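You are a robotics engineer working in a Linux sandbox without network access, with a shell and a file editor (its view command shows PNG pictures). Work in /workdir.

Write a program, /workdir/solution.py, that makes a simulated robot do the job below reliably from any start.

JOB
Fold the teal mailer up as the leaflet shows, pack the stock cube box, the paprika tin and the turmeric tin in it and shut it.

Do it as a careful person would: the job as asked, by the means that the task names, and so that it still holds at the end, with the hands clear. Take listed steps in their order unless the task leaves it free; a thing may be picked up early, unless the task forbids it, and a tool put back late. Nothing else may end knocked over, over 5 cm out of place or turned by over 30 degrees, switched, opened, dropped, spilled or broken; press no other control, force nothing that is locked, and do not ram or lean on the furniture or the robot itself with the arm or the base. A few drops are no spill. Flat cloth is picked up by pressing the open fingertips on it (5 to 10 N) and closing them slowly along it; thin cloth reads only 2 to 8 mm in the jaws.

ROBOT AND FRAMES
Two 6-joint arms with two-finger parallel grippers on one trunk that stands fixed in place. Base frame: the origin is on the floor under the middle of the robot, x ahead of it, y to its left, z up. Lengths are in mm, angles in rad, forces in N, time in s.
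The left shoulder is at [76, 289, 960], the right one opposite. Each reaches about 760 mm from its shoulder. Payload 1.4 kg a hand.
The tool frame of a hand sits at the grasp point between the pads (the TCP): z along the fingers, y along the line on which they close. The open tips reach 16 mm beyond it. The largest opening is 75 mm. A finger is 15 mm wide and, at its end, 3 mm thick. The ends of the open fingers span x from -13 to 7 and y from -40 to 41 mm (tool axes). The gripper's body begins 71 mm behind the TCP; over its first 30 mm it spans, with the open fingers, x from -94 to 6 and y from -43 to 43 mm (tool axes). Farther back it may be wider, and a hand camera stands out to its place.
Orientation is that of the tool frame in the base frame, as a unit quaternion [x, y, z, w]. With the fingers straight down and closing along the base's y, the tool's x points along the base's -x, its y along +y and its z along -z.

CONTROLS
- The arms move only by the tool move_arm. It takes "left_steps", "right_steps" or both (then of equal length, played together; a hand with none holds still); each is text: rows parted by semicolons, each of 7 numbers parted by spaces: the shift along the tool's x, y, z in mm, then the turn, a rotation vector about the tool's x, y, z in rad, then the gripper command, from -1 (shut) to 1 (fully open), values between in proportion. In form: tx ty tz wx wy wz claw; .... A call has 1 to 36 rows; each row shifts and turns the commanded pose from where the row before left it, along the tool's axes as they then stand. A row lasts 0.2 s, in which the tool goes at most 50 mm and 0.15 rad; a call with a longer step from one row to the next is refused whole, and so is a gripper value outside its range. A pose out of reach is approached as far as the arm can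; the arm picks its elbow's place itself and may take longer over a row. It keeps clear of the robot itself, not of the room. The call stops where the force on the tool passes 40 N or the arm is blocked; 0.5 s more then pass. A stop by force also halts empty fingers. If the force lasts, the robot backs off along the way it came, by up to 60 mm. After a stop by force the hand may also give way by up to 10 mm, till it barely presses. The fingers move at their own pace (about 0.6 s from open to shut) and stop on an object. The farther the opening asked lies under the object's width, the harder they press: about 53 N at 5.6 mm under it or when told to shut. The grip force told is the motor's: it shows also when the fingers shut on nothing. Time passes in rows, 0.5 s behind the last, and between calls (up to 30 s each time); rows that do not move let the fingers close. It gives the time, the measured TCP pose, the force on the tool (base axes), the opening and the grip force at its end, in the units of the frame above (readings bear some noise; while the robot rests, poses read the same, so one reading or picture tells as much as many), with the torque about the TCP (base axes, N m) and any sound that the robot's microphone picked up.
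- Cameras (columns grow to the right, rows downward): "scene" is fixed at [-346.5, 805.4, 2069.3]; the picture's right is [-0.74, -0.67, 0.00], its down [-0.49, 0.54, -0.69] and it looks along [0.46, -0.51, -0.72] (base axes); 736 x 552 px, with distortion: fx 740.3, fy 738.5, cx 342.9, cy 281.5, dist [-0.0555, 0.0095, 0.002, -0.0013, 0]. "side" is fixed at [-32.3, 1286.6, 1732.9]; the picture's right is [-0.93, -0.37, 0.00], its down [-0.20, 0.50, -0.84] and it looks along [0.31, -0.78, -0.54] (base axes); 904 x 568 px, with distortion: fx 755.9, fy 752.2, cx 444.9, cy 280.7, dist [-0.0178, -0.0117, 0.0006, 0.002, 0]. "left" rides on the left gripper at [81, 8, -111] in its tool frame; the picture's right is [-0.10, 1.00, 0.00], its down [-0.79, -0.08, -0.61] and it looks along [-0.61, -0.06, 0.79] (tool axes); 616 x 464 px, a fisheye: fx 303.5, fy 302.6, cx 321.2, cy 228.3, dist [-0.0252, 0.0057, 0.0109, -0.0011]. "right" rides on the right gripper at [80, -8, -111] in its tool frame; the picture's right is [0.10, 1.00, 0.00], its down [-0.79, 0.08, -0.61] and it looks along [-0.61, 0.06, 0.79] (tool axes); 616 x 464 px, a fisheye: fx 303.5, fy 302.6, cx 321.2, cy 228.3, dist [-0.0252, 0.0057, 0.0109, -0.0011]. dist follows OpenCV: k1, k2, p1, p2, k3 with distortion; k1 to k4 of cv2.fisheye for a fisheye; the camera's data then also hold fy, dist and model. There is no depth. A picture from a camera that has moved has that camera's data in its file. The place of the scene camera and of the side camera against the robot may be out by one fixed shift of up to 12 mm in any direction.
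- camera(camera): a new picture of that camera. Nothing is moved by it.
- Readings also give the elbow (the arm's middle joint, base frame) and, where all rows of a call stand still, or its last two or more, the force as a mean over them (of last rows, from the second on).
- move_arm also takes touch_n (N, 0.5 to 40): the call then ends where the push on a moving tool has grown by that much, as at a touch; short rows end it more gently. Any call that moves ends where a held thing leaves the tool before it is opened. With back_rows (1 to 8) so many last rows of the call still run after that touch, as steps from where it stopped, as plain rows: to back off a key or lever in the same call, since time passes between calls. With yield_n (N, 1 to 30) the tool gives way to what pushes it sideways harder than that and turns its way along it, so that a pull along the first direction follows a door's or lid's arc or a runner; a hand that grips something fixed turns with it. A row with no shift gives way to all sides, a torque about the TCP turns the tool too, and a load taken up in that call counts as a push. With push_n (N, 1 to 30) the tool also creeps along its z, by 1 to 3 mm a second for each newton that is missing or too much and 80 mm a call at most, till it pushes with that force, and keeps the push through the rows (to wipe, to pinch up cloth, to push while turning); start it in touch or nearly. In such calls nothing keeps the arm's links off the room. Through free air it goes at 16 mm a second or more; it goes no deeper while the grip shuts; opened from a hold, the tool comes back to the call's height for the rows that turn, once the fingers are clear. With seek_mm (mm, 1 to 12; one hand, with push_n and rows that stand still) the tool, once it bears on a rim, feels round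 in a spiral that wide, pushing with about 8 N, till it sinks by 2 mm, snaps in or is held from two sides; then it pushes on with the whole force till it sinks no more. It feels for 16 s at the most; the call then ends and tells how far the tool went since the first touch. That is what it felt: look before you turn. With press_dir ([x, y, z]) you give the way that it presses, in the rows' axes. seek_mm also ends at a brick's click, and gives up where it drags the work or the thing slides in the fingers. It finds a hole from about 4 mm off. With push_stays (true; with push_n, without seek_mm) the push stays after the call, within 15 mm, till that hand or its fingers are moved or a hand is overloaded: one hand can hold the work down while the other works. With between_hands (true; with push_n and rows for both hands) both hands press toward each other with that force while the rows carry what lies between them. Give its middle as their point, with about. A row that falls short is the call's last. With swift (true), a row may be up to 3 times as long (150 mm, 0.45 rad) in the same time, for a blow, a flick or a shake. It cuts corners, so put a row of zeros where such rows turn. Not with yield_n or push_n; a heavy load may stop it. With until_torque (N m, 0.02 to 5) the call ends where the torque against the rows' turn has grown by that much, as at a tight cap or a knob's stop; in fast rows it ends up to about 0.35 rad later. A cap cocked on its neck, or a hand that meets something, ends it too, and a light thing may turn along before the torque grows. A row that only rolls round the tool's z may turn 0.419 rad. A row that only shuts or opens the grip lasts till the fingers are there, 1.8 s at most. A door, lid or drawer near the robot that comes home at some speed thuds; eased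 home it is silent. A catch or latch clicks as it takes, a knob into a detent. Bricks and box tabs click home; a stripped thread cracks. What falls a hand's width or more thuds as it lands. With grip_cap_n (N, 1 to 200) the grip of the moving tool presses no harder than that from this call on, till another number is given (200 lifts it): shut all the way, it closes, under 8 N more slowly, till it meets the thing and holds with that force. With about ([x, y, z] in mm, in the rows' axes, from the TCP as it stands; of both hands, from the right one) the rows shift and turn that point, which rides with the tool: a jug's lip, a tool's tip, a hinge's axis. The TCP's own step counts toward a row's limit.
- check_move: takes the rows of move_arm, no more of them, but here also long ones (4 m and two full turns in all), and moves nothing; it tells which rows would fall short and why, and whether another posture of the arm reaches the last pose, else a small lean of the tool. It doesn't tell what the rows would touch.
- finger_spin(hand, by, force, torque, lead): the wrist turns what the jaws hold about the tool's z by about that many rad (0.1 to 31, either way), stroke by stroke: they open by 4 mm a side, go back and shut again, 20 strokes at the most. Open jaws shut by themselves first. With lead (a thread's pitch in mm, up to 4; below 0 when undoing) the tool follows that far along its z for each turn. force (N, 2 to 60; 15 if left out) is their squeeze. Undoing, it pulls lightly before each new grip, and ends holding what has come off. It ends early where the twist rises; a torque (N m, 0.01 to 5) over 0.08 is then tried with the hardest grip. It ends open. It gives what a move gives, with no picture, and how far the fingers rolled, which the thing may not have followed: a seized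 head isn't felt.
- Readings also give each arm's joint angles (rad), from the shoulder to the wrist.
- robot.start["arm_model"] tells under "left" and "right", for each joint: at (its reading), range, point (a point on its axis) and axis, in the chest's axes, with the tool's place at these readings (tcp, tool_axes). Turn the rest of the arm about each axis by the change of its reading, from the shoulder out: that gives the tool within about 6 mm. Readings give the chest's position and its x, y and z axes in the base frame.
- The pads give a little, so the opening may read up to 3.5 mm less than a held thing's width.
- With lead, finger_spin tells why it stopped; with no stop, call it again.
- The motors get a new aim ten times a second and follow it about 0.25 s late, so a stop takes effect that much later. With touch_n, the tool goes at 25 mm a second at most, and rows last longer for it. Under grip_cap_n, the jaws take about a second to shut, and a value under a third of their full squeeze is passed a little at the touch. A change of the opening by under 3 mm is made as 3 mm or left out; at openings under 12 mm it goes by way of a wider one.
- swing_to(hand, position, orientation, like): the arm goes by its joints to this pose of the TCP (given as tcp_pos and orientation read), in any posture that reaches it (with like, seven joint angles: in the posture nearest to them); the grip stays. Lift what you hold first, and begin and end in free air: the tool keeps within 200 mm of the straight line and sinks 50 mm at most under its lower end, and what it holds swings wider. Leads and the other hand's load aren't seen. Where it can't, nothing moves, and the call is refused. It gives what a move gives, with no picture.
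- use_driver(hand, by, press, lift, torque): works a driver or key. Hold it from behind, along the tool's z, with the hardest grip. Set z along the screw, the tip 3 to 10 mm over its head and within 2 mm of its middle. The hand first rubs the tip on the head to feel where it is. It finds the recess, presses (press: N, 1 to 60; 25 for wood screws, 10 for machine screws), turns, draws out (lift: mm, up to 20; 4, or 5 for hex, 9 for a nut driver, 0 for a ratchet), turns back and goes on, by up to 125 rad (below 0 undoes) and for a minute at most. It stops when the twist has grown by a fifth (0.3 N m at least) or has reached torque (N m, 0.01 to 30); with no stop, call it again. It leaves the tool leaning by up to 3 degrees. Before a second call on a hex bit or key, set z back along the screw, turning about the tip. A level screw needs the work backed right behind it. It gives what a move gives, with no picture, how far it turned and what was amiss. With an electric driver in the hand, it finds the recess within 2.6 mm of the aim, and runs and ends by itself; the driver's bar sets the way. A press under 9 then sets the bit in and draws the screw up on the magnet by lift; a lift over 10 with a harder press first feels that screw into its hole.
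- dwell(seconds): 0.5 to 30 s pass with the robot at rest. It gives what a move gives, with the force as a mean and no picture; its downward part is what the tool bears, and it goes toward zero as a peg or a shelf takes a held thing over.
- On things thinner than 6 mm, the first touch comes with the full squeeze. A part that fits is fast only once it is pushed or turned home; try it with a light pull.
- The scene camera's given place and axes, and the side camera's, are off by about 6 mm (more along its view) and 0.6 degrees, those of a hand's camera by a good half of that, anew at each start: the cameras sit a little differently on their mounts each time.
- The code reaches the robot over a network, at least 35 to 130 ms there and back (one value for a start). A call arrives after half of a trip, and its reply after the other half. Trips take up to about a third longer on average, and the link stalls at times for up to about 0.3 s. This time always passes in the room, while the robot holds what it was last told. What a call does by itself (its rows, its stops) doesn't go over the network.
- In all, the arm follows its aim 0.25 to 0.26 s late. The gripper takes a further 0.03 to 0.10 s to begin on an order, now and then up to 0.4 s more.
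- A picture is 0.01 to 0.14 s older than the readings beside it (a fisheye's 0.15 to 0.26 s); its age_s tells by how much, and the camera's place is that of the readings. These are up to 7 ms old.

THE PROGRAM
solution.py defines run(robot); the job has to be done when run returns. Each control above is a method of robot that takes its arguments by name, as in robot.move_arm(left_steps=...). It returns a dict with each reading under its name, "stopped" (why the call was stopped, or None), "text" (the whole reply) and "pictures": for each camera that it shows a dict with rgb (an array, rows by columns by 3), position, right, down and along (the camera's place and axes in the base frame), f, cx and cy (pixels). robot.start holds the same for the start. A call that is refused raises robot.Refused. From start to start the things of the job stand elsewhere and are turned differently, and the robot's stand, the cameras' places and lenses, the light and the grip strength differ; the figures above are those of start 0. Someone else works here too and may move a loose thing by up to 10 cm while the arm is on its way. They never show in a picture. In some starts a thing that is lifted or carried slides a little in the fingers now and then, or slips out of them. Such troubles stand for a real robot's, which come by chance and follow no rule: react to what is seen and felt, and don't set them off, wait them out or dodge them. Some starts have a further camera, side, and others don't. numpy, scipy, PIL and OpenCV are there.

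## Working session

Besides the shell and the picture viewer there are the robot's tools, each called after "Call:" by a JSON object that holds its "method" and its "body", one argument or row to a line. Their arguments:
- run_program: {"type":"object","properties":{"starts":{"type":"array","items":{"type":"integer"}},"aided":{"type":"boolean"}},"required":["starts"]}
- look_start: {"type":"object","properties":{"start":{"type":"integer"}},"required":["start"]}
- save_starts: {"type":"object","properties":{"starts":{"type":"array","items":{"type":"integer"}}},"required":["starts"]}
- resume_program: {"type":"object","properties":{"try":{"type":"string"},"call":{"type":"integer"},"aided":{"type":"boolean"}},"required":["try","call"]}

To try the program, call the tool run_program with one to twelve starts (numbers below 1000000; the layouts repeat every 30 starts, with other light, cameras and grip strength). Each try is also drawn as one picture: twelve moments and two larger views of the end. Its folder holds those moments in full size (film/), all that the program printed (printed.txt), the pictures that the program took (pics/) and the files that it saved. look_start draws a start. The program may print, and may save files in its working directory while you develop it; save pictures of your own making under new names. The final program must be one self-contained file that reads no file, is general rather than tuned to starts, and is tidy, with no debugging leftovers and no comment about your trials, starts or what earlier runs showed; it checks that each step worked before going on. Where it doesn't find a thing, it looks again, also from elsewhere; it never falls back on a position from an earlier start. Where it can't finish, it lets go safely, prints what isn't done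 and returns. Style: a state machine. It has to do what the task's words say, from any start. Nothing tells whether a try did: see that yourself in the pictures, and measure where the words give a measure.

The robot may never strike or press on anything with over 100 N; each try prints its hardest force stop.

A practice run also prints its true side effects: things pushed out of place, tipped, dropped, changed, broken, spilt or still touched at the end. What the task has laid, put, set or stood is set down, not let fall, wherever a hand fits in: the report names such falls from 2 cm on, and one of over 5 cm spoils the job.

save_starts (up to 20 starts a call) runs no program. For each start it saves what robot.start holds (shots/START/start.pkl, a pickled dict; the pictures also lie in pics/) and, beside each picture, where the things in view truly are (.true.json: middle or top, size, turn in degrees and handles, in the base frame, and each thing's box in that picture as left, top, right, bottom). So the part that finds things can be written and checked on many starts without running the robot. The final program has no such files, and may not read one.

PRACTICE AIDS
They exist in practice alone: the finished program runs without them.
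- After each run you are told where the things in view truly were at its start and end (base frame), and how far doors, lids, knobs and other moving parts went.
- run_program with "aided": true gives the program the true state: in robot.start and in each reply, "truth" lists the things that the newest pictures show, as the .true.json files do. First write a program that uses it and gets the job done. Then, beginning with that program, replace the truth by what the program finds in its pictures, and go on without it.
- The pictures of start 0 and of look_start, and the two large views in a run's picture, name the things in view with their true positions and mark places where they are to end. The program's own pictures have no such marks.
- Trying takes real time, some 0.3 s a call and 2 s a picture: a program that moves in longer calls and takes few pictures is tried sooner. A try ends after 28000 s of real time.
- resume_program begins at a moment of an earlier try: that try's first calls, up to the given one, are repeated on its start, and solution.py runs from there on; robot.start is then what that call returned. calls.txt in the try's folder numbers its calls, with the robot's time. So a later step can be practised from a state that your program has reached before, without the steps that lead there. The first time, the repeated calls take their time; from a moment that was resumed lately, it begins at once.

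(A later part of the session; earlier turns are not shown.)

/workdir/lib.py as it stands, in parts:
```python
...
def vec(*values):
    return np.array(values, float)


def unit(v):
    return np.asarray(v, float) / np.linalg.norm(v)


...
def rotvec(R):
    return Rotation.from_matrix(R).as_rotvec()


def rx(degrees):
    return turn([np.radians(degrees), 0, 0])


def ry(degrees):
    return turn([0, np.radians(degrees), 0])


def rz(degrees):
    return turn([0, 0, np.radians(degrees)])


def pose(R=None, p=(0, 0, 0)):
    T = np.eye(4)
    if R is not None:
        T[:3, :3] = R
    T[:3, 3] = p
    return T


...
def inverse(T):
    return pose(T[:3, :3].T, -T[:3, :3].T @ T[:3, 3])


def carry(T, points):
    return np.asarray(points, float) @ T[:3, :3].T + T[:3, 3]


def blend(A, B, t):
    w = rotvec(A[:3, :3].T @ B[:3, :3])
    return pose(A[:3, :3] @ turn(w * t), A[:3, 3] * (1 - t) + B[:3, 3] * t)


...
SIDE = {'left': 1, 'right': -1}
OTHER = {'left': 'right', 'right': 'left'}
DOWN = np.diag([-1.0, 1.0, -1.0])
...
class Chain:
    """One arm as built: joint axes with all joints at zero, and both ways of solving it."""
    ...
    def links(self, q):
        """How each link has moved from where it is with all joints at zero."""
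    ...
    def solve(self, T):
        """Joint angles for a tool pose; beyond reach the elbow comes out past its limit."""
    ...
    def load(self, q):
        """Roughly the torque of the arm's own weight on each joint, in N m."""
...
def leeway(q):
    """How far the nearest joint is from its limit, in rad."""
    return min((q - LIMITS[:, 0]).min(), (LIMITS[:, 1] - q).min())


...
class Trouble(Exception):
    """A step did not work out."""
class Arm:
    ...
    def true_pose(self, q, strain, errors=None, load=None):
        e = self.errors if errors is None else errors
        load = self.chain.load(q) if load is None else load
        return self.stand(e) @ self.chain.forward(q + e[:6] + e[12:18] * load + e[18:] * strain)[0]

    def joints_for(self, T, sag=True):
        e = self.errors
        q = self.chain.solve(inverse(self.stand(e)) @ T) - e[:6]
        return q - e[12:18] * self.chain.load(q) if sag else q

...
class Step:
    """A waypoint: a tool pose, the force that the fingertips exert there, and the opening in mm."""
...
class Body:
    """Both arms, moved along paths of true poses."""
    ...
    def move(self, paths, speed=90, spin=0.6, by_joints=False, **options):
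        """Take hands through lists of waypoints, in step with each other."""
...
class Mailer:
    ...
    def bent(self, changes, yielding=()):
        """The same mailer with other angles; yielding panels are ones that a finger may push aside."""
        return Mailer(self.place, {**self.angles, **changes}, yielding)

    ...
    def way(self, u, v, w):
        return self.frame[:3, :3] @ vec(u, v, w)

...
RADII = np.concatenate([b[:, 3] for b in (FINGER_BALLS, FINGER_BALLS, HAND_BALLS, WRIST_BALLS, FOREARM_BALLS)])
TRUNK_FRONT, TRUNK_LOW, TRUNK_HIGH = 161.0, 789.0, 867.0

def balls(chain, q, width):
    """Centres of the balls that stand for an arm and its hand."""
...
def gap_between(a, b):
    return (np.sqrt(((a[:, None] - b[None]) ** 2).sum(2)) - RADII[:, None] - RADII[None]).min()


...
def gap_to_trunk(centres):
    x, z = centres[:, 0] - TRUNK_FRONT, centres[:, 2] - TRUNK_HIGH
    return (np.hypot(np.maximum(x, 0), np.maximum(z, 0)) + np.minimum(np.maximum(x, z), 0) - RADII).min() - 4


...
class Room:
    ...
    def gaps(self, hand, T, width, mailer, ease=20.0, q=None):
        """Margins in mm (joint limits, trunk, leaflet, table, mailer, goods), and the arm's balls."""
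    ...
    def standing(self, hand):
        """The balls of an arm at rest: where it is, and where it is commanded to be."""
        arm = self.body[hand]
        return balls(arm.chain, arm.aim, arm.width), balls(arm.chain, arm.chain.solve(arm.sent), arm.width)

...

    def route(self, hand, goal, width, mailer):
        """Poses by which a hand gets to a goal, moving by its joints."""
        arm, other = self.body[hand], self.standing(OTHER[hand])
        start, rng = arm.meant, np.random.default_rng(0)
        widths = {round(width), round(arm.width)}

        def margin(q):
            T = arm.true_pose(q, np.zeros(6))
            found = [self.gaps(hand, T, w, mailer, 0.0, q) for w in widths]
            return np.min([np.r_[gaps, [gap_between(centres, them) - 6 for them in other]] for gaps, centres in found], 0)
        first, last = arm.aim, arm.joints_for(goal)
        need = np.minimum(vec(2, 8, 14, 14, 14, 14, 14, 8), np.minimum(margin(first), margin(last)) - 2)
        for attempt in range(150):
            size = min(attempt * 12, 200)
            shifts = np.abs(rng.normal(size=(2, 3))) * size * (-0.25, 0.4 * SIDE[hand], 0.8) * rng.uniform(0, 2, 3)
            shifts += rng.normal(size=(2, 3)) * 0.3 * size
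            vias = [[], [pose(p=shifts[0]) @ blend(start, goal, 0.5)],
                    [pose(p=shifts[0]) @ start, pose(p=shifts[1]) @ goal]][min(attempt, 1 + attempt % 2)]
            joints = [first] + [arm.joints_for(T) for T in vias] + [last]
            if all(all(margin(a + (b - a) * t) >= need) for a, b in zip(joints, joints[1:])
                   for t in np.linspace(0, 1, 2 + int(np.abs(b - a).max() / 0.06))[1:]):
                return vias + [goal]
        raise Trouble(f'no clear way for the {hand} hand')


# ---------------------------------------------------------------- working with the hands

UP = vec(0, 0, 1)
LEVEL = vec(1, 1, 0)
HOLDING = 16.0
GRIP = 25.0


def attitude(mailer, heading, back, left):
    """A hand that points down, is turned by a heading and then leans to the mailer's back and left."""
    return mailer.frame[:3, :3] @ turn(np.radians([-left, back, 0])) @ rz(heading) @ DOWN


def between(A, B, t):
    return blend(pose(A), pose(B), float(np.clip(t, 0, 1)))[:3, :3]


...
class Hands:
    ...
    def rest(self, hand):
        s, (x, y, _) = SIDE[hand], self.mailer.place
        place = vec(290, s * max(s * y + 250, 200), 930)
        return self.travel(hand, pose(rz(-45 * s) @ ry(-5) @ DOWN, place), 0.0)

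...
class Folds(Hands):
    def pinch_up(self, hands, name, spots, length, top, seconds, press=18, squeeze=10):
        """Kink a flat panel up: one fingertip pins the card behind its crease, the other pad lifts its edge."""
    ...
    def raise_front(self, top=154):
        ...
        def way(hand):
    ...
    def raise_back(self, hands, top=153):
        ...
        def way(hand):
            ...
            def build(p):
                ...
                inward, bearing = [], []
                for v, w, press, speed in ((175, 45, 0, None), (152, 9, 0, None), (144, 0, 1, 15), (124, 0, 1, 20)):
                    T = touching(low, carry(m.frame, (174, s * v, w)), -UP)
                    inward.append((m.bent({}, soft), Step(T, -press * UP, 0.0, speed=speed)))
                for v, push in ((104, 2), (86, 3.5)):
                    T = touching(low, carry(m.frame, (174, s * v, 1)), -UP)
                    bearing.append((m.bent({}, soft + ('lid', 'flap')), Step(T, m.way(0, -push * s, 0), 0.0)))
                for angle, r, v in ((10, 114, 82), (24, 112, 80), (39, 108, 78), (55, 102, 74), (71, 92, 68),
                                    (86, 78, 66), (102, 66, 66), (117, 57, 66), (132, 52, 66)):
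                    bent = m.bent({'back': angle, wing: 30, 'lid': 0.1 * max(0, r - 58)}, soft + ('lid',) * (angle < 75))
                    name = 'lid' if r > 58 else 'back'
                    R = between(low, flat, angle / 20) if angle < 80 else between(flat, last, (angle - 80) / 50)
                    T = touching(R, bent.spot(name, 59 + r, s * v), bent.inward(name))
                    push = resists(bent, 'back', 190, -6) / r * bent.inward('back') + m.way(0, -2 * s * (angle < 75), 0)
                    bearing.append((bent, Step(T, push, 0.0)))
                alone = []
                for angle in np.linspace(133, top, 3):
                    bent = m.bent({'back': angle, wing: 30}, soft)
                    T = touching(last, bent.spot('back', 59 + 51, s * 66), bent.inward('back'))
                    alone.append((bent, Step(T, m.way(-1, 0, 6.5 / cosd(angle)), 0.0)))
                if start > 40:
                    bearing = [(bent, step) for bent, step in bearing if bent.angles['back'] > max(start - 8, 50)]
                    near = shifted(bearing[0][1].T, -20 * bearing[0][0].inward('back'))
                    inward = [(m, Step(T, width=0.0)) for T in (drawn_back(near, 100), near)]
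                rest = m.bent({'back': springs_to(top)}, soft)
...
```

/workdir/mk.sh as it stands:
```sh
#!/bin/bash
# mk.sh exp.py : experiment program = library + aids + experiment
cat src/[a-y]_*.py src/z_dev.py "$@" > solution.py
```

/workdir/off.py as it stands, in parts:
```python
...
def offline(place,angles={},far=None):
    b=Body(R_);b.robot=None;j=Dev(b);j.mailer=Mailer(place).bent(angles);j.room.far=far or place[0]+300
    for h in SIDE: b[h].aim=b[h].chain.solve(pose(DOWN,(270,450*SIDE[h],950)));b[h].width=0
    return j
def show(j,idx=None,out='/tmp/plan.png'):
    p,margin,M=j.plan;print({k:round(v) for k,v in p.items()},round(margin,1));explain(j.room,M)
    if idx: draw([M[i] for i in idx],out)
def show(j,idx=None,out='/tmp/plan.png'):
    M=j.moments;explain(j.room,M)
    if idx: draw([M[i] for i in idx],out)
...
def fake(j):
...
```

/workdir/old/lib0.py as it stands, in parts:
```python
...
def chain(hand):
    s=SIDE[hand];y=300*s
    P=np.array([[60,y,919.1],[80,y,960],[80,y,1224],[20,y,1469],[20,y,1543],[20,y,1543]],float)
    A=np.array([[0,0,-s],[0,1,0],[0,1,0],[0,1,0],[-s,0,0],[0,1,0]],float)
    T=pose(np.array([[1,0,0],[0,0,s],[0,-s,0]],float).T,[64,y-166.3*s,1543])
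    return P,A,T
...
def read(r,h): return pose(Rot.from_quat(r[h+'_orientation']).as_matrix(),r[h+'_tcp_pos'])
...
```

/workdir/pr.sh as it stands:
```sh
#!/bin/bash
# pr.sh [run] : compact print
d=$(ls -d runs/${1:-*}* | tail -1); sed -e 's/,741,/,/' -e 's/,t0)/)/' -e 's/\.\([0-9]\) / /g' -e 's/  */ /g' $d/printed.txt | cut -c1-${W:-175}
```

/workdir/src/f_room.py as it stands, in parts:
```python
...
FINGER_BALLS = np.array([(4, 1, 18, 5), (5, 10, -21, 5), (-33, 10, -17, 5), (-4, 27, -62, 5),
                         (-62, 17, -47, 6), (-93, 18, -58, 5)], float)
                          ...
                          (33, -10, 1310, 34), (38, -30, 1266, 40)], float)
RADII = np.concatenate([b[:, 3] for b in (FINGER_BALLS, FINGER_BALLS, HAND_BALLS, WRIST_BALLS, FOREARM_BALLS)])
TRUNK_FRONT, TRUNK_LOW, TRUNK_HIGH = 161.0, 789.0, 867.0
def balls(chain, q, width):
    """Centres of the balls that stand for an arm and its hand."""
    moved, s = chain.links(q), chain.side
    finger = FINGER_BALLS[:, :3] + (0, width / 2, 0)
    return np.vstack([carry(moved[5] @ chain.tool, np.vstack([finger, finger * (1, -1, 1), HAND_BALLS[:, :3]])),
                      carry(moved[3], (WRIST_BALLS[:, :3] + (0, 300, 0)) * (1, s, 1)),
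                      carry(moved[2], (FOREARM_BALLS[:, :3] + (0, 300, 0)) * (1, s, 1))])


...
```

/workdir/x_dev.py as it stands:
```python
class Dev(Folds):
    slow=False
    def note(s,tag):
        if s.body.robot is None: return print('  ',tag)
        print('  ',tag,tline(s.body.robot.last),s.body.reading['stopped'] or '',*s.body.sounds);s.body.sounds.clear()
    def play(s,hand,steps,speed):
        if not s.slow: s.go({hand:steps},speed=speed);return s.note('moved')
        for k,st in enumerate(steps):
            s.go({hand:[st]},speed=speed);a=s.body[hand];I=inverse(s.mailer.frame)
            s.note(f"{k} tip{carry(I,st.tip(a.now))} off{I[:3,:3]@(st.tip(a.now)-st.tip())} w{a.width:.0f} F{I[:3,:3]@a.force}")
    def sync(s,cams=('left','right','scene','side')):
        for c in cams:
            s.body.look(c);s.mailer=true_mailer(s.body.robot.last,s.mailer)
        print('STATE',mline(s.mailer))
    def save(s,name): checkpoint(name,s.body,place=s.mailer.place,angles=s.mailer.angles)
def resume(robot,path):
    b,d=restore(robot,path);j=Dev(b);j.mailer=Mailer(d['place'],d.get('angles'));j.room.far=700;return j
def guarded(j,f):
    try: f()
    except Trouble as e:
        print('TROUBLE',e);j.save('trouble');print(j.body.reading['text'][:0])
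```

```bash
cd /workdir; cat old/e11.py | cut -c1-300; ls runs/*/guard.pkl
```

```text
import re,time
def rows_of(T0,Ts,claw):
    out=[];last=T0
    for B in Ts:
        D=inverse(last)@B;last=B
        out.append(' '.join(f'{v:.5f}' for v in (*D[:3,3],*rotvec(D[:3,:3]),claw)))
    return ';'.join(out)
def run(robot):
    b=Body(robot);rng=np.random.default_rng(int(abs(robot.start['left_tcp_pos'][0])*1000+abs(robot.start['right_tcp_pos'][1])*10));data=[]
    H={h:pose(DOWN,[380,330*SIDE[h],900]) for h in SIDE}
    b.move({h:[H[h]] for h in SIDE},speed=200,by_joints=True)
    width=rng.choice([0,75]);b.move({h:Step(H[h],width=width) for h in SIDE});claw=width/37.5-1
    def rnd(h,lo,hi):
        while True:
            az=rng.uniform(0,360);tl=rng.uniform(0,60)
            R=turn(np.radians(tl)*vec(cosd(az),sind(az),0))@rz(rng.uniform(-130,130)-SIDE[h]*25)@DOWN
            T=pose(R,rng.uniform(lo,hi)-R@TIP)
            if leeway(b[h].chain.solve(T))>.05: return T
    t0=time.time()
    for k in range(1200):
        if k==600:
            width=75-width;b.move({h:Step(H[h],width=width) for h in SIDE});claw=width/37.5-1
        body=k%6==0
        if body:
            h=rng.choice(['left','right']);s=SIDE[h]
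            while True:
                A=rnd(h,[300,-100 if s>0 else -400,740],[380,400 if s>0 else 200,900]);dirn=unit(vec(-1,rng.normal()*.3,rng.normal()*.3))
                Ts=[pose(A[:3,:3],A[:3,3]+dirn*7*i) for i in range(36)]
                if all(leeway(b[h].chain.solve(T))>.01 for T in Ts[:25:4]): break
            P={h:Ts}
            if (s>0 and A[1,3]<0) or (s<0 and A[1,3]>0): pass
        else:
            h=rng.choice(['left','right']);o=OTHER[h];s=SIDE[h]
            while True:
                F=rnd(o,[300,-80,740],[500,220,880]);A=rnd(h,F[:3,3]-[60,60,40],F[:3,3]+[60,60,40]);dirn=unit(vec(rng.normal()*.6,s,abs(rng.normal())*.3))
                Ts=[pose(A[:3,:3],A[:3,3]+dirn*(230-8*i)) for i in range(36)]
                if all(leeway(b[h].chain.solve(T))>.01 for T in Ts[::4]): break
            P={h:Ts,o:[F]*36}
        try: r=robot.check_move(**{g+'_steps':rows_of(b[g].sent,P[g],claw) for g in P})
        except robot.Refused as e: print('refused',e);continue
        data.append(dict(P=P,H=H,text=r['text'],width=width,mover=h,body=body))
        
    pickle.dump(data,open('guard.pkl','wb'));print(len(data),time.time()-t0)
runs/016_start11/guard.pkl
runs/017_start1/guard.pkl
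runs/017_start2/guard.pkl
```

```bash
cd /workdir; cat > e.py <<'E'
def rows_of(T0,Ts,claw):
    out=[];last=T0
    for B in Ts:
        D=inverse(last)@B;last=B
        out.append(' '.join(f'{v:.5f}' for v in (*D[:3,3],*rotvec(D[:3,:3]),claw)))
    return ';'.join(out)
def run(robot):
    b=Body(robot);rng=np.random.default_rng(5);data=[]
    H={h:pose(DOWN,[380,330*SIDE[h],900]) for h in SIDE}
    b.move({h:Step(H[h],width=0) for h in SIDE},speed=200,by_joints=True)
    while len(data)<500:
        h=rng.choice(['left','right']);o=OTHER[h];s=SIDE[h]
        F=pose(rx(s*rng.uniform(-10,50))@ry(rng.uniform(-25,10))@rz(rng.uniform(-40,40))@DOWN,[rng.uniform(380,520),-s*rng.uniform(150,450),rng.uniform(770,950)])
        R=rz(s*rng.uniform(-10,50))@ry(-rng.uniform(25,70))@rz(rng.uniform(-130,130))@DOWN
        A=pose(R,[rng.uniform(290,400),-s*rng.uniform(-90,-20),rng.uniform(780,1000)]);d=unit(vec(rng.uniform(-.5,.1),-s,rng.uniform(-.1,.3)))
        Ts=[pose(R,A[:3,3]+d*8*i) for i in range(36)];Q=[b[h].chain.solve(T) for T in Ts]
        n=next((i for i,q in enumerate(Q) if leeway(q)<.02 or gap_to_trunk(balls(b[h].chain,q,0))<3 or gap_between(balls(b[h].chain,q,0),balls(b[o].chain,b[o].chain.solve(F),0))<8),36)
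        if n<22 or leeway(b[o].chain.solve(F))<.05: continue
        P={h:Ts[:n],o:[F]*n}
        r=robot.check_move(**{g+'_steps':rows_of(b[g].sent,P[g],-1) for g in P})
        data.append(dict(P=P,text=r['text'],mover=h))
    pickle.dump(data,open('guard2.pkl','wb'))
E
./mk.sh x_dev.py e.py
```

```text
(no output)
```

Call:
{"method": "run_program", "body": {
  "starts": [11],
  "aided": true
}}

```text
start 11: the program ran to its end; ended at 42 s after 501 calls; force stops 0; side effects: none; picture: runs/044_start11/film.png
truly, at the start (base frame, mm): teal mailer middle [364.0, 84.0, 741.0], turned -96.0 degrees; stock cube box middle [683.0, -249.0, 762.0], turned -71.0 degrees; teal mailer inside top [368.0, 84.0, 743.0], turned -96.0 degrees; paprika tin middle [603.0, -277.0, 762.0], turned -71.0 degrees; turmeric tin middle [523.0, -305.0, 762.0], turned -71.0 degrees; teal mailer front wall middle [277.0, 93.0, 741.0], turned to 0.0 degrees (shut 90.0, open 0.0); teal mailer right front ear middle [265.0, -27.0, 741.0], turned to -0.0 degrees (shut 90.0, open 0.0); teal mailer right outer wall middle [351.0, -43.0, 741.0], turned to -0.0 degrees (shut 90.0, open 0.0); teal mailer right wall top middle [347.0, -75.0, 741.0], turned to 0.0 degrees (shut 90.0, open 0.0); teal mailer right inner wall middle [344.0, -107.0, 741.0], turned to 0.0 degrees (shut 90.0, open 0.0); teal mailer left front ear middle [290.0, 214.0, 741.0], turned to -0.0 degrees (shut 90.0, open 0.0); teal mailer back wall middle [452.0, 75.0, 741.0], turned to -0.0 degrees (shut 90.0, open 0.0); teal mailer right back ear middle [437.0, -45.0, 741.0], turned to 0.0 degrees (shut 90.0, open 0.0); teal mailer left outer wall middle [377.0, 211.0, 741.0], turned to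 -0.0 degrees (shut 90.0, open 0.0); teal mailer left wall top middle [381.0, 243.0, 741.0], turned to 0.0 degrees (shut 90.0, open 0.0); teal mailer left back ear middle [463.0, 195.0, 741.0], turned to 0.0 degrees (shut 90.0, open 0.0)
truly, at the end (base frame, mm): teal mailer middle [364.0, 84.0, 741.0], turned -96.0 degrees; stock cube box middle [683.0, -249.0, 762.0], turned -71.0 degrees; teal mailer inside top [368.0, 84.0, 743.0], turned -96.0 degrees; paprika tin middle [603.0, -277.0, 762.0], turned -71.0 degrees; turmeric tin middle [523.0, -305.0, 762.0], turned -71.0 degrees; teal mailer left inner wall middle [384.0, 275.0, 741.0], turned to 0.0 degrees (shut 90.0, open 0.0); teal mailer left wall top middle [381.0, 243.0, 741.0], turned to 0.0 degrees (shut 90.0, open 0.0); teal mailer left outer wall middle [377.0, 211.0, 741.0], turned to -0.0 degrees (shut 90.0, open 0.0); teal mailer left front ear middle [290.0, 214.0, 741.0], turned to -0.0 degrees (shut 90.0, open 0.0); teal mailer left back ear middle [463.0, 195.0, 741.0], turned to 0.0 degrees (shut 90.0, open 0.0); teal mailer right inner wall middle [344.0, -107.0, 741.0], turned to 0.0 degrees (shut 90.0, open 0.0); goods board middle [603.0, -277.0, 746.0], turned -71.0 degrees; teal mailer left lid wing middle [550.0, 173.0, 741.0], turned to 0.0 degrees (shut 90.0, open 0.0); teal mailer right wall top middle [347.0, -75.0, 741.0], turned to 0.0 degrees (shut 90.0, open 0.0); teal mailer front wall middle [277.0, 93.0, 741.0], turned to 0.0 degrees (shut 90.0, open 0.0); red lead middle [606.0, -460.0, 743.0]
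truly, parts that move: teal mailer front wall turns from 90 (shut) to 0 (open) degrees: 0 at the start, 0 to 0 on the way, 0 at the end; teal mailer right front ear turns from 90 (shut) to 0 (open) degrees: -0 at the start, -0 to -0 on the way, -0 at the end; teal mailer right outer wall turns from 90 (shut) to 0 (open) degrees: -0 at the start, -0 to -0 on the way, -0 at the end; teal mailer right wall top turns from 90 (shut) to 0 (open) degrees: 0 at the start, 0 to 0 on the way, 0 at the end; teal mailer right inner wall turns from 90 (shut) to 0 (open) degrees: 0 at the start, 0 to 0 on the way, 0 at the end; teal mailer left front ear turns from 90 (shut) to 0 (open) degrees: -0 at the start, -0 to -0 on the way, -0 at the end; teal mailer back wall turns from 90 (shut) to 0 (open) degrees: -0 at the start, -0 to -0 on the way, -0 at the end; teal mailer right back ear turns from 90 (shut) to 0 (open) degrees: 0 at the start, 0 to 0 on the way, 0 at the end
```

```bash
cd /workdir; cat > /tmp/t.py <<'E'
from lib import *
import pickle,re
np.set_printoptions(precision=0,suppress=True,linewidth=200)
CH={h:Chain(SIDE[h]) for h in SIDE};D=[]
for d in pickle.load(open('runs/044_start11/guard2.pkl','rb')):
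    m=re.findall(r'(\w+) hand would fall short: [^(]*\(row (\d+): ([^;]*);',d['text']);h=d['mover'];o=OTHER[h];Ts=d['P'][h]
    if any(int(r)==1 for _,r,_ in m) or len(m)>1 or (m and 'other' not in m[0][2]): continue
    k=int(m[0][1])-1 if m else None
    T=Ts[-1] if k is None else blend(Ts[k-1],Ts[k],.5)
    B=balls(CH[h],CH[h].solve(T),0);L=CH[o].links(CH[o].solve(d['P'][o][0]));s=SIDE[o]
    D.append(([carry(inverse(L[i]),B)*(1,s,1)-(0,300,0) for i in(0,1)],k is not None))
P=np.array([d[0] for d in D]);lab=np.array([d[1] for d in D]);print(len(D),lab.sum())
X0=np.array([(60,0,890,45),(80,20,960,42),(80,-20,960,42),(80,0,1020,30),(80,0,1075,30),(80,0,1130,30),(80,0,1224,48)],float);lk=[0,0,0,1,1,1,1]
def G(X): return np.array([(np.linalg.norm(P[:,l]-x[:3],axis=2)-RADII-x[3]).min(1) for x,l in zip(X,lk)]).T
def res(x):
    g=G(x.reshape(-1,4)).min(1);return np.r_[np.where(lab,g,np.minimum(g,0)),(x-X0.ravel())*.3]
X=least_squares(res,X0.ravel(),loss='soft_l1',f_scale=4).x.reshape(-1,4);g=G(X)
for i,x in enumerate(X): print(x,(g.argmin(1)[lab]==i).sum())
print(np.percentile(g.min(1)[lab],[1,5,25,50,75,95,99]))
d=pickle.load(open('runs/043_start11/ck_trouble.pkl','rb'));d0=pickle.load(open('runs/043_start11/ck_route.pkl','rb'))
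B=balls(CH['right'],d['arms']['right']['q'],0);L=CH['left'].links(CH['left'].solve(d0['arms']['left']['sent']))
P=np.array([[carry(inverse(L[i]),B)-(0,300,0) for i in(0,1)]]);print(G(X),[gap_between(B,balls(CH['left'],q,0)) for q in(CH['left'].solve(d0['arms']['left']['sent']),d0['arms']['left']['q'])])
E
python3 /tmp/t.py
```

```text
498 137
[ 60.   0. 890.  45.] 0
[ 80.  20. 960.  42.] 0
[ 83.  -8. 962.  44.] 5
[  77.   -0. 1011.   42.] 22
[  80.    5. 1075.   41.] 44
[  86.    4. 1132.   40.] 35
[  75.   28. 1237.   89.] 31
[-9. -5. -2.  0.  2.  7. 18.]
[[98. 76. 62. 34. 13. 24. 67.]] [np.float64(65.80128732956523), np.float64(64.8884155775213)]
```

```bash
cd /workdir; python3 - <<'E'
p='src/f_room.py';s=open(p).read()
s=s.replace("RADII = np.concatenate([b[:, 3] for b in (FINGER_BALLS,","""UPPER_BALLS = np.array([(80, 0, 960, 48), (78, 0, 1011, 48), (80, 4, 1075, 48), (86, 4, 1132, 47), (75, 28, 1237, 88)], float)
RADII = np.concatenate([b[:, 3] for b in (UPPER_BALLS, FINGER_BALLS,""")
s=s.replace("    return np.vstack([carry(moved[5]","    return np.vstack([carry(moved[1], (UPPER_BALLS[:, :3] + (0, 300, 0)) * (1, s, 1)),\n                      carry(moved[5]")
open(p,'w').write(s)
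E
cat > e.py <<'E'
def run(robot):
    j=resume(robot,'035_start11/ck_wing.pkl');j.sync(['side'])
    def f():
        j.raise_back(['left']);j.rest('left');j.rest('right');j.sync();j.save('back')
        h=j.pinch_up(['left'],'front',[(-59,35)],58,23,5);j.rest(h);j.sync(['side','left','right']);j.save('set')
        for k in range(2):
            j.raise_front();j.rest('left');j.rest('right');j.sync();j.save(f'front{k}')
            if j.mailer.angles['front']>80: break
    guarded(j,f)
E
./mk.sh x_dev.py e.py
```

```text
(no output)
```

Call:
{"method": "resume_program", "body": {
  "try": "035_start11",
  "call": 52,
  "aided": true
}}

```text
start 11: the program ran to its end; ended at 113 s after 19 calls; force stops 0; side effects: kit box back is still touched; kit box lid is still touched; kit box flap is still touched; picture: runs/045_start11/film.png
truly, at the start (base frame, mm): teal mailer middle [364.0, 84.0, 741.0], turned -96.0 degrees; stock cube box middle [683.0, -249.0, 762.0], turned -71.0 degrees; teal mailer inside top [368.0, 84.0, 743.0], turned -96.0 degrees; paprika tin middle [603.0, -277.0, 762.0], turned -71.0 degrees; turmeric tin middle [523.0, -305.0, 762.0], turned -71.0 degrees; teal mailer front wall middle [277.0, 93.0, 741.0], turned to 0.0 degrees (shut 90.0, open 0.0); teal mailer right front ear middle [265.0, -27.0, 741.0], turned to -0.0 degrees (shut 90.0, open 0.0); teal mailer right outer wall middle [351.0, -43.0, 741.0], turned to -0.0 degrees (shut 90.0, open 0.0); teal mailer right wall top middle [347.0, -75.0, 741.0], turned to 0.0 degrees (shut 90.0, open 0.0); teal mailer right inner wall middle [344.0, -107.0, 741.0], turned to 0.0 degrees (shut 90.0, open 0.0); teal mailer left front ear middle [290.0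, 214.0, 741.0], turned to -0.0 degrees (shut 90.0, open 0.0); teal mailer back wall middle [452.0, 75.0, 741.0], turned to -0.0 degrees (shut 90.0, open 0.0); teal mailer right back ear middle [437.0, -45.0, 741.0], turned to 0.0 degrees (shut 90.0, open 0.0); teal mailer left outer wall middle [377.0, 211.0, 741.0], turned to -0.0 degrees (shut 90.0, open 0.0); teal mailer left wall top middle [381.0, 243.0, 741.0], turned to 0.0 degrees (shut 90.0, open 0.0); teal mailer left back ear middle [463.0, 195.0, 741.0], turned to 0.0 degrees (shut 90.0, open 0.0)
truly, at the end (base frame, mm): teal mailer middle [374.0, 92.0, 741.0], turned -101.0 degrees; stock cube box middle [683.0, -249.0, 762.0], turned -71.0 degrees; teal mailer inside top [378.0, 92.0, 743.0], turned -101.0 degrees; paprika tin middle [603.0, -277.0, 762.0], turned -71.0 degrees; turmeric tin middle [523.0, -305.0, 762.0], turned -71.0 degrees; teal mailer lid middle [352.0, 97.0, 823.0], turned to -4.2 degrees (shut 90.0, open 0.0); teal mailer left back ear middle [437.0, 204.0, 762.0], turned to -3.9 degrees (shut 90.0, open 0.0); teal mailer left lid wing middle [365.0, 202.0, 818.0], turned to 25.0 degrees (shut 90.0, open 0.0); teal mailer front wall middle [288.0, 109.0, 742.0], turned to 0.5 degrees (shut 90.0, open 0.0); teal mailer left outer wall middle [399.0, 218.0, 742.0], turned to 0.0 degrees (shut 90.0, open 0.0); teal mailer back wall middle [411.0, 85.0, 761.0], turned to 137.2 degrees (shut 90.0, open 0.0); teal mailer left wall top middle [405.0, 249.0, 742.0], turned to -0.0 degrees (shut 90.0, open 0.0); teal mailer left front ear middle [312.0, 228.0, 742.0], turned to 0.2 degrees (shut 90.0, open 0.0); teal mailer tuck flap middle [297.0, 107.0, 883.0], turned to 0.4 degrees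 (shut 90.0, open 0.0); teal mailer left inner wall middle [411.0, 281.0, 742.0], turned to -0.0 degrees (shut 90.0, open 0.0); teal mailer right lid wing middle [331.0, -9.0, 824.0], turned to 0.1 degrees (shut 90.0, open 0.0)
truly, parts that move: teal mailer front wall turns from 90 (shut) to 0 (open) degrees: 0 at the start, 0 to 0.5 on the way, 0.5 at the end; teal mailer right front ear turns from 90 (shut) to 0 (open) degrees: -0 at the start, -0 to -0 on the way, 0 at the end; teal mailer right outer wall turns from 90 (shut) to 0 (open) degrees: -0 at the start, -0 to 0.4 on the way, 0.3 at the end; teal mailer right wall top turns from 90 (shut) to 0 (open) degrees: 0 at the start, 0 to 0 on the way, -0 at the end; teal mailer right inner wall turns from 90 (shut) to 0 (open) degrees: 0 at the start, 0 to 0 on the way, -0 at the end; teal mailer left front ear turns from 90 (shut) to 0 (open) degrees: -0 at the start, -0 to 0.2 on the way, 0.2 at the end; teal mailer back wall turns from 90 (shut) to 0 (open) degrees: -0 at the start, -0.1 to 137.2 on the way, 137.2 at the end; teal mailer right back ear turns from 90 (shut) to 0 (open) degrees: 0 at the start, 0 to 0 on the way, 0 at the end
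STATE (375.5,96.3,-6.7) wL=18
   plan left -2.7 low lean=54 lean=70 skew=-19 roll=-3 end lean=40 end skew=16 hold u=5 apart=14 hold heading=97 hold back=-48 hold left=-11 M(376,96,742,-7,t0)  
   moved M(376,96,741,-7,t0) wL=17.8 
   1.0 lag 1 [ 1. -1.  1.] push [-0. -2.  0.] slid [0. 1.] w0/0 M(376,96,741,-7,t0) wL=37.9 
   2.0 lag 1 [-0. -1.  1.] push [ 0.2 -3.6  0.1] slid [0. 0.] w0/0 M(375,96,741,-8,t0) wL=52.5 
   3.0 lag 4 [ 1. -0.  4.] push [-0.1 -1.9  1.9] slid [0. 0.] w0/0 M(375,96,741,-9,t0) B=8.2 lid=2.1 wL=47.6 
   4.0 lag 6 [-1. -1.  6.] push [-1.  -1.9  3.3] slid [1. 0.] w0/0 M(375,96,741,-9,t0) B=18.7 lid=6.5 wL=42.0 
   4.9 lag 5 [-5. -5.  2.] push [-2.1 -2.   3.6] slid [ 0. -0.] w0/0 M(376,96,741,-9,t0) B=33.3 lid=6.7 wL=42.0 
   5.9 lag 6 [-7. -9. -2.] push [-3.7 -2.9  2.7] slid [ 1. -1.] w0/0 M(376,95,741,-9,t0) B=48.7 lid=6.7 wL=40.8 
   6.8 lag 12 [-11.  -9.  -6.] push [-5.  -4.   0.7] slid [ 2. -2.] w0/0 M(375,94,741,-10,t0) B=62.7 lid=5.5 wL=39.0 
   7.5 lag 0 [-1. -2.  2.] push [-6.1 -3.2 -2. ] slid [ 2. -2.] w0/0 M(374,92,741,-11,t0) B=80.0 lid=6.2 wL=26.9 
   8.5 lag -7 [4. 5. 7.] push [-6.1 -2.  -3. ] slid [ 2. -2.] w0/0 M(374,92,741,-11,t0) B=99.0 lid=2.6 wL=25.2 
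   9.5 lag -9 [8. 6. 5.] push [-5.5 -1.1 -3.2] slid [ 3. -2.] w0/0 M(374,92,741,-11,t0) B=115.5 wL=25.2 
   10.5 lag -11 [12.  5.  4.] push [-4.2 -0.2 -3.8] slid [ 3. -2.] w0/0 M(374,92,741,-11,t0) B=133.6 wL=25.2 
   11.0 lag -4 [ 7.  3. -1.] push [-2.6  0.6 -3.9] slid [ 3. -1.] w0/0 M(374,92,741,-11,t0) B=134.4 wL=25.0 
   let go M(374,92,741,-11,t0) B=137.2 eLB=-3.9 lid=-4.2 wL=25.0 
TROUBLE no clear way for the right hand
CHECKPOINT trouble call 71
```

```bash
cd /workdir; python3 - <<'E'
p='src/f_room.py';s=open(p).read()
a=s.index("    def route")
s=s[:a]+'''    def route(self, hand, goal, width, mailer):
        """Poses by which a hand gets to a goal, moving by its joints: trees grow from both ends till they meet."""
        arm, other, rng = self.body[hand], self.standing(OTHER[hand]), np.random.default_rng(0)
        widths, ends = {round(width), round(arm.width)}, (arm.aim, arm.joints_for(goal))

        def placed(q):
            return arm.true_pose(q, np.zeros(6))

        def margin(q):
            found = [self.gaps(hand, placed(q), w, mailer, 0.0, q) for w in widths]
            return np.min([np.r_[gaps, [gap_between(centres, them) - 6 for them in other]] for gaps, centres in found], 0)
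        at_ends = [margin(q) - 2 for q in ends]

        def reach(a, b):
            count = 1 + int(np.abs(b - a).max() / 0.05)
            for k in range(count):
                q = a + (b - a) * (k + 1) / count
                eased = [least + 30 * max(0, np.abs(q - end).max() - 0.5) for end, least in zip(ends, at_ends)]
                if any(margin(q) < np.min([CLEARANCE, *eased], 0)):
                    return k / count
            return 1.0
        trees, path = ([[ends[0]]], [[ends[1]]]), list(ends) if reach(*ends) == 1 else None
        for attempt in range(0 if path else 900):
            k = attempt % 2
            branch = trees[k][int(len(trees[k]) * rng.random() ** 0.6)]
            T = placed(branch[-1])
            R = between(T[:3, :3], placed(ends[1 - k])[:3, :3], rng.uniform(-0.5, 0.6))
            q = arm.joints_for(pose(R, T[:3, 3] + rng.normal(size=3) * 70 + (0, 40 * SIDE[hand], 40)))
            q = branch[-1] + reach(branch[-1], q) * (q - branch[-1])
            if np.abs(q - branch[-1]).max() > 0.08:
                trees[k].append(branch + [q])
                near = min(trees[1 - k], key=lambda way: np.linalg.norm(way[-1] - q))
                if reach(q, near[-1]) == 1:
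                    path = (branch + [q] + near[::-1])[::1 - 2 * k]
                    break
        if path is None:
            raise Trouble(f'no clear way for the {hand} hand')
        vias, i = [], 0
        while i < len(path) - 1:
            i = next(n for n in range(len(path) - 1, i, -1) if n == i + 1 or reach(path[i], path[n]) == 1)
            vias.append(placed(path[i]))
        return vias[:-1] + [goal]
'''
s=s.replace("TRUNK_FRONT, TRUNK_LOW, TRUNK_HIGH = 161.0, 789.0, 867.0","TRUNK_FRONT, TRUNK_HIGH = 161.0, 867.0\nCLEARANCE = vec(2, 8, 14, 14, 14, 14, 14, 8)")
open(p,'w').write(s)
p='src/h_folds.py';s=open(p).read()
s=s.replace("(117, 57, 66), (132, 52, 66)):","(115, 57, 66), (126, 52, 66)):").replace("np.linspace(133, top, 3)","np.linspace(127, top, 3)")
open(p,'w').write(s)
E
cat src/[a-y]_*.py > lib.py
cat > /tmp/t.py <<'E'
exec(open('off.py').read())
d=pickle.load(open('runs/035_start11/ck_wing.pkl','rb'))
j=offline((375.5,96.3,-6.7),{'left wing':18},700)
for h in SIDE: j.body[h].__dict__.update(d['arms'][h])
fake(j);o=j.room.route
def route(h,*a):
    t=time.time();v=o(h,*a);print('route',h,[carry(inverse(j.mailer.frame),T[:3,3]) for T in [j.body[h].meant]+v],round(time.time()-t,1));return v
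j.room.route=route
j.raise_back(['left']);show(j);j.rest('left');j.rest('right');print(j.body.rows*.2)
j.mailer=j.mailer.bent({'front':10});j.raise_front();show(j);j.rest('left');j.rest('right')
E
python3 /tmp/t.py | cut -c1-220;./mk.sh x_dev.py e.py
```

```text
   plan left -2.7 low lean=53 lean=68 skew=-19 roll=-1 end lean=51 end skew=15 hold u=5 apart=36 hold heading=97 hold back=-44 hold left=-15
route right [array([ -50.3, -304.2,  190. ]), array([-40.1,  14.7,  59.6])] 0.0
route left [array([-114. ,  237.6,  190. ]), array([170.3, 187.2,  57.1])] 0.0
route right [array([-40.1,  14.7,  59.7]), array([-91.2, -68.7, 116.4]), array([-102.9, -147.7,  139.9]), array([ -50.3, -304.3,  190. ])] 0.3
   11 l:card=-3
   12 l:card=3
   13 l:card=7
   14 r:card=7
   15 l:card=7
   16 l:card=3
   17 l:card=6
route left [array([ 46.5, 172. , 123.7]), array([-114.1,  238.3,  190. ])] 0.0
route right [array([-40.1,  14.7,  59.7]), array([-51.2, -28.3,  42.2]), array([ -50.3, -304.3,  190. ])] 0.0
34.6
   plan left 1.6 heading=-89 back=-27 left=3 end back=-35 end left=33 v=-4 hold u=13 apart=78 hold heading=87 hold back=-6 hold left=-44
route right [array([ -50.3, -304.2,  190. ]), array([-147.6, -401.3,  151.9]), array([   7. , -127.8,   62.5])] 0.1
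route left [array([-114.1,  238.3,  190. ]), array([-115.8,   -2.8,   72.9])] 0.0
   0 l:trunk=2
   3 l:card=7
   5 arms=7
   6 arms=3
   11 r:card=3
   12 r:card=8
   13 r:card=6
   14 r:card=5
   15 r:card=6
   16 r:card=8
   17 r:card=3
   19 arms=4
route left [array([-58.5,   7. , 128. ]), array([-114.1,  238.3,  190. ])] 0.0
route right [array([   7. , -127.8,   62.5]), array([ -25.1, -135.2,   46.7]), array([ -50.3, -304.3,  190. ])] 0.1
```

Call:
{"method": "resume_program", "body": {
  "try": "035_start11",
  "call": 52,
  "aided": true
}}

```text
start 11: the program ran to its end; ended at 190 s after 51 calls; force stops 0; side effects: none; picture: runs/046_start11/film.png
truly, at the start (base frame, mm): teal mailer middle [364.0, 84.0, 741.0], turned -96.0 degrees; stock cube box middle [683.0, -249.0, 762.0], turned -71.0 degrees; teal mailer inside top [368.0, 84.0, 743.0], turned -96.0 degrees; paprika tin middle [603.0, -277.0, 762.0], turned -71.0 degrees; turmeric tin middle [523.0, -305.0, 762.0], turned -71.0 degrees; teal mailer front wall middle [277.0, 93.0, 741.0], turned to 0.0 degrees (shut 90.0, open 0.0); teal mailer right front ear middle [265.0, -27.0, 741.0], turned to -0.0 degrees (shut 90.0, open 0.0); teal mailer right outer wall middle [351.0, -43.0, 741.0], turned to -0.0 degrees (shut 90.0, open 0.0); teal mailer right wall top middle [347.0, -75.0, 741.0], turned to 0.0 degrees (shut 90.0, open 0.0); teal mailer right inner wall middle [344.0, -107.0, 741.0], turned to 0.0 degrees (shut 90.0, open 0.0); teal mailer left front ear middle [290.0, 214.0, 741.0], turned to -0.0 degrees (shut 90.0, open 0.0); teal mailer back wall middle [452.0, 75.0, 741.0], turned to -0.0 degrees (shut 90.0, open 0.0); teal mailer right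 back ear middle [437.0, -45.0, 741.0], turned to 0.0 degrees (shut 90.0, open 0.0); teal mailer left outer wall middle [377.0, 211.0, 741.0], turned to -0.0 degrees (shut 90.0, open 0.0); teal mailer left wall top middle [381.0, 243.0, 741.0], turned to 0.0 degrees (shut 90.0, open 0.0); teal mailer left back ear middle [463.0, 195.0, 741.0], turned to 0.0 degrees (shut 90.0, open 0.0)
truly, at the end (base frame, mm): teal mailer middle [338.0, 85.0, 741.0], turned -85.0 degrees; stock cube box middle [683.0, -249.0, 762.0], turned -71.0 degrees; teal mailer inside top [342.0, 85.0, 743.0], turned -85.0 degrees; paprika tin middle [603.0, -277.0, 762.0], turned -71.0 degrees; turmeric tin middle [523.0, -305.0, 762.0], turned -71.0 degrees; teal mailer back wall middle [410.0, 91.0, 767.0], turned to 62.9 degrees (shut 90.0, open 0.0); teal mailer right front ear middle [262.0, -43.0, 742.0], turned to 0.0 degrees (shut 90.0, open 0.0); teal mailer left back ear middle [399.0, 212.0, 766.0], turned to -1.2 degrees (shut 90.0, open 0.0); teal mailer left outer wall middle [326.0, 212.0, 742.0], turned to 0.2 degrees (shut 90.0, open 0.0); teal mailer lid middle [448.0, 95.0, 845.0], turned to 0.7 degrees (shut 90.0, open 0.0); teal mailer left lid wing middle [434.0, 201.0, 848.0], turned to 16.7 degrees (shut 90.0, open 0.0); teal mailer right outer wall middle [349.0, -42.0, 742.0], turned to 0.0 degrees (shut 90.0, open 0.0); teal mailer left wall top middle [323.0, 244.0, 742.0], turned to -0.0 degrees (shut 90.0, open 0.0); teal mailer front wall middle [250.0, 77.0, 742.0], turned to 0.7 degrees (shut 90.0, open 0.0); teal mailer right wall top middle [352.0, -74.0, 742.0], turned to -0.0 degrees (shut 90.0, open 0.0); teal mailer left front ear middle [241.0, 198.0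, 742.0], turned to 0.4 degrees (shut 90.0, open 0.0)
truly, parts that move: teal mailer front wall turns from 90 (shut) to 0 (open) degrees: 0 at the start, 0 to 0.7 on the way, 0.7 at the end; teal mailer right front ear turns from 90 (shut) to 0 (open) degrees: -0 at the start, -0 to -0 on the way, 0 at the end; teal mailer right outer wall turns from 90 (shut) to 0 (open) degrees: -0 at the start, -0 to 0.6 on the way, 0 at the end; teal mailer right wall top turns from 90 (shut) to 0 (open) degrees: 0 at the start, 0 to 0 on the way, -0 at the end; teal mailer right inner wall turns from 90 (shut) to 0 (open) degrees: 0 at the start, 0 to 0 on the way, -0 at the end; teal mailer left front ear turns from 90 (shut) to 0 (open) degrees: -0 at the start, -0 to 0.4 on the way, 0.4 at the end; teal mailer back wall turns from 90 (shut) to 0 (open) degrees: -0 at the start, -0.1 to 133.3 on the way, 62.9 at the end; teal mailer right back ear turns from 90 (shut) to 0 (open) degrees: 0 at the start, -1.2 to 0 on the way, -1.2 at the end
-3.6] slid [0. 0.] w0/0 M(334,85,741,4,t0) B=70.4 wL=15.9 
   held M(334,85,741,4,t0) B=70.4 wL=15.9 
   back M(339,84,742,6,t0) B=64.2 wL=16.3 
STATE (340.0,84.0,5.2) B=64 lid=1 eLB=-1 eRB=-1 wL=17
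CHECKPOINT back call 91
   pinch front left ((-59, 35), -1, -30) 2.0 M(340,84,741,5,t0) wL=16.7 
   shut w63.6 F[ 1.4 -4.7 10.7] M(340,84,741,5,t0) B=63.2 
   lifted w46.2 F[-0.3 -0.1 12.3] M(338,84,741,5,t0) B=62.9 
   held w46.2 M(338,84,741,5,t0) B=62.9 
STATE (337.9,84.9,5.1) F=1 B=63 lid=1 eLB=-1 eRB=-1 wL=17
CHECKPOINT set call 101
   plan right -16.4 heading=89 back=-16 left=-5 end back=-32 end left=-28 v=-66 hold u=15 apart=72 hold heading=-81 hold back=6 hold left=40 M(338,85,741,5,t0) wL=16.7 
SHORT {'right_steps': '-12.27325 7.63038 12.26642 0.01925 0.00495 -0.07478 -0.71429;-12.87795 6.92374 12.06403 0.01925 0.00495 -0.07478 -0.71429;-24.07146 18.22644 17.63988 0.03194 -0.01172 -0.12459 -0.42857;-24.41473 20.39357 17.11190 0.03182 -0.01566 -0.12347 -0.14286;-24.71860 22.44558 16.34822 0.03180 -0.01955 -0.12217 0.14286;-24.97692 24.36133 15.36124 0.03188 -0.02338 -0.12070 0.42857;-25.18303 26.12111 14.16587 0.03205 -0.02714 -0.11906 0.71429;-25.32991 27.70685 12.77940 0.03232 -0.03083 -0.11725 1.00000', 'grip_cap_n': 25.0} time_s: 189.8
left_tcp_pos: [351.6, 130.7, 803.1]
left_orientation: [0.548, 0.766, -0.281, 0.183]
left_ft_force: [1.2, 0.1, -0.4]
left_ft_torque: [0.04, 0.02, 0.02]
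left_gripper_width: 0.0
left_grasp_force: 29.7
left_joint angles: [0.302, 0.412, 0.0, 2.149, 0.375, 0.913, -0.869]
left_elbow: [180.0, 262.8, 1202.0]
right_tcp_pos: [257.8, -23.4, 826.6]
right_orientation: [-0.688, 0.714, -0.064, 0.115]
right_ft_force: [1.2, 2.4, -1.3]
right_ft_torque: [-0.01, 0.0, -0.01]
right_gripper_width: 75.0
right_grasp_force: 0.1
right_joint angles: [1.101, 0.405, 0.0, 1.991, 0.569, 1.766, -0.449]
right_elbow: [115.9, -188.9, 1202.8]
right hand out of reach, approached as far as the arm can: row 8 (row 8: the arm would meet the robot's body; short by 16.0 mm and 0.052 rad)
right joints allow a turn about the tool's z of: [2.618, -0.349]
chest position: [0.1, -0.0, 959.9]
chest axes: [[1.0, 0.0, 0.0], [0.0, 1.0, 0.0], [0.0, 0.0, 1.0]]
stops so far: 1
stopped in row 8 (right hand): the arm was blocked (arm near the robot's body); the commanded pose is now the measured one
TROUBLE right hand out of reach, approached as far as the arm can: row 8 (row 8: the arm would meet the robot's body; short by 16.0 mm and 0.052 rad)
CHECKPOINT trouble call 103
```

```bash
cd /workdir; ./pr.sh | sed -n 11,24p | cut -c1-130
```

```text
 7 lag 14 [-14. -8. 0.] push [-6 -3 -1.4] slid [ 4. -2.] w0/0 M(375,92,-11) B=64 lid=7 wL=44 
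 7 lag 10 [-9. -8. -2.] push [-8 -3 -1.5] slid [ 4. -3.] w0/0 M(375,91,-12) B=77 lid=3 wL=35 
 8 lag 21 [-18. -7. -10.] push [-9 -3. -3.5] slid [ 4. -3.] w0/0 M(375,91,-12) B=82 wL=30 
 8 lag 21 [-17. -7. -12.] push [-9 -2 -4. ] slid [ 7. -3.] w0/0 M(375,91,-12) B=85 lid=-3 wL=28 
 9 lag 24 [-20. -6. -14.] push [-8 -2 -5.8] slid [ 6. -2.] w0/0 M(375,91,-12) B=86 lid=-4 wL=26 
 9 lag 26 [-20. -7. -16.] push [-9 -2 -5.8] slid [ 6. -2.] w0/0 M(375,91,-12) B=88 lid=-5 wL=24 
 9 lag 24 [-17. -9. -17.] push [-9 -2 -5.9] slid [ 7. -2.] w0/0 M(375,91,-12) B=91 lid=-8 wL=21 
 9 lag 27 [-19. -8. -19.] push [-9 -2 -6.2] slid [ 6. -2.] w0/0 M(375,91,-12) B=92 lid=-9 wL=20 
 9 lag 27 [-17. -8. -21.] push [-9 -2 -6.6] slid [ 7. -2.] w0/0 M(375,91,-12) B=95 lid=-12 wL=18 
 10 lag 24 [-13. -12. -20.] push [-9 -2 -7.3] slid [ 7. -3.] w0/0 M(375,91,-12) B=99 lid=-13 wL=11 
 let go M(347,91,-1) B=73 wL=15 
 1 lag -26 [13. -8. 26.] push [-1. -0. -8.5] slid [0. 0.] w0/0 M(338,87,742,3) B=70 wL=15 
 2 lag -14 [ 7. -1. 12.] push [-0 -1. -3.6] slid [0. 0.] w0/0 M(334,85,4) B=70 wL=15 
 held M(334,85,4) B=70 wL=15 
```

```bash
cd /workdir; ls runs/046_start11/film; grep plan runs/046_start11/printed.txt | head -1; sed -n 60,78p runs/046_start11/calls.txt | tr '\n' ';'; python3 - <<'E'
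from PIL import Image
import glob
f=sorted(glob.glob('runs/046_start11/film/*'))
a=[Image.open(x) for x in f[2:5]];print(a[0].size)
im=Image.new('RGB',(1500,500))
for i,x in enumerate(a): im.paste(x.crop((130,130,480,480)).resize((500,500)),(500*i,0))
im.save('/tmp/v.png')
E
```

```text
00_74s.png
01_87s.png
02_98s.png
03_104s.png
04_110s.png
05_116s.png
06_131s.png
07_138s.png
08_147s.png
09_150s.png
10_188s.png
11_190s.png
   plan left -5.0 low lean=55 lean=58 skew=-19 roll=-0 end lean=48 end skew=19 hold u=5 apart=20 hold heading=97 hold back=-46 hold left=-14 M(376,96,742,-7,t0)  
60 99.2 s move_arm;61 100.3 s move_arm;62 101.5 s move_arm;63 102.7 s move_arm;64 103.8 s move_arm;65 104.8 s move_arm;66 105.8 s move_arm;67 106.8 s move_arm;68 107.6 s move_arm;69 108.3 s move_arm;70 109.1 s move_arm;71 109.8 s move_arm;72 110.6 s move_arm;73 111.3 s move_arm;74 112.1 s move_arm;75 113.4 s move_arm;76 115.8 s move_arm;77 119.9 s move_arm;78 120.9 s move_arm;(640, 400)
```

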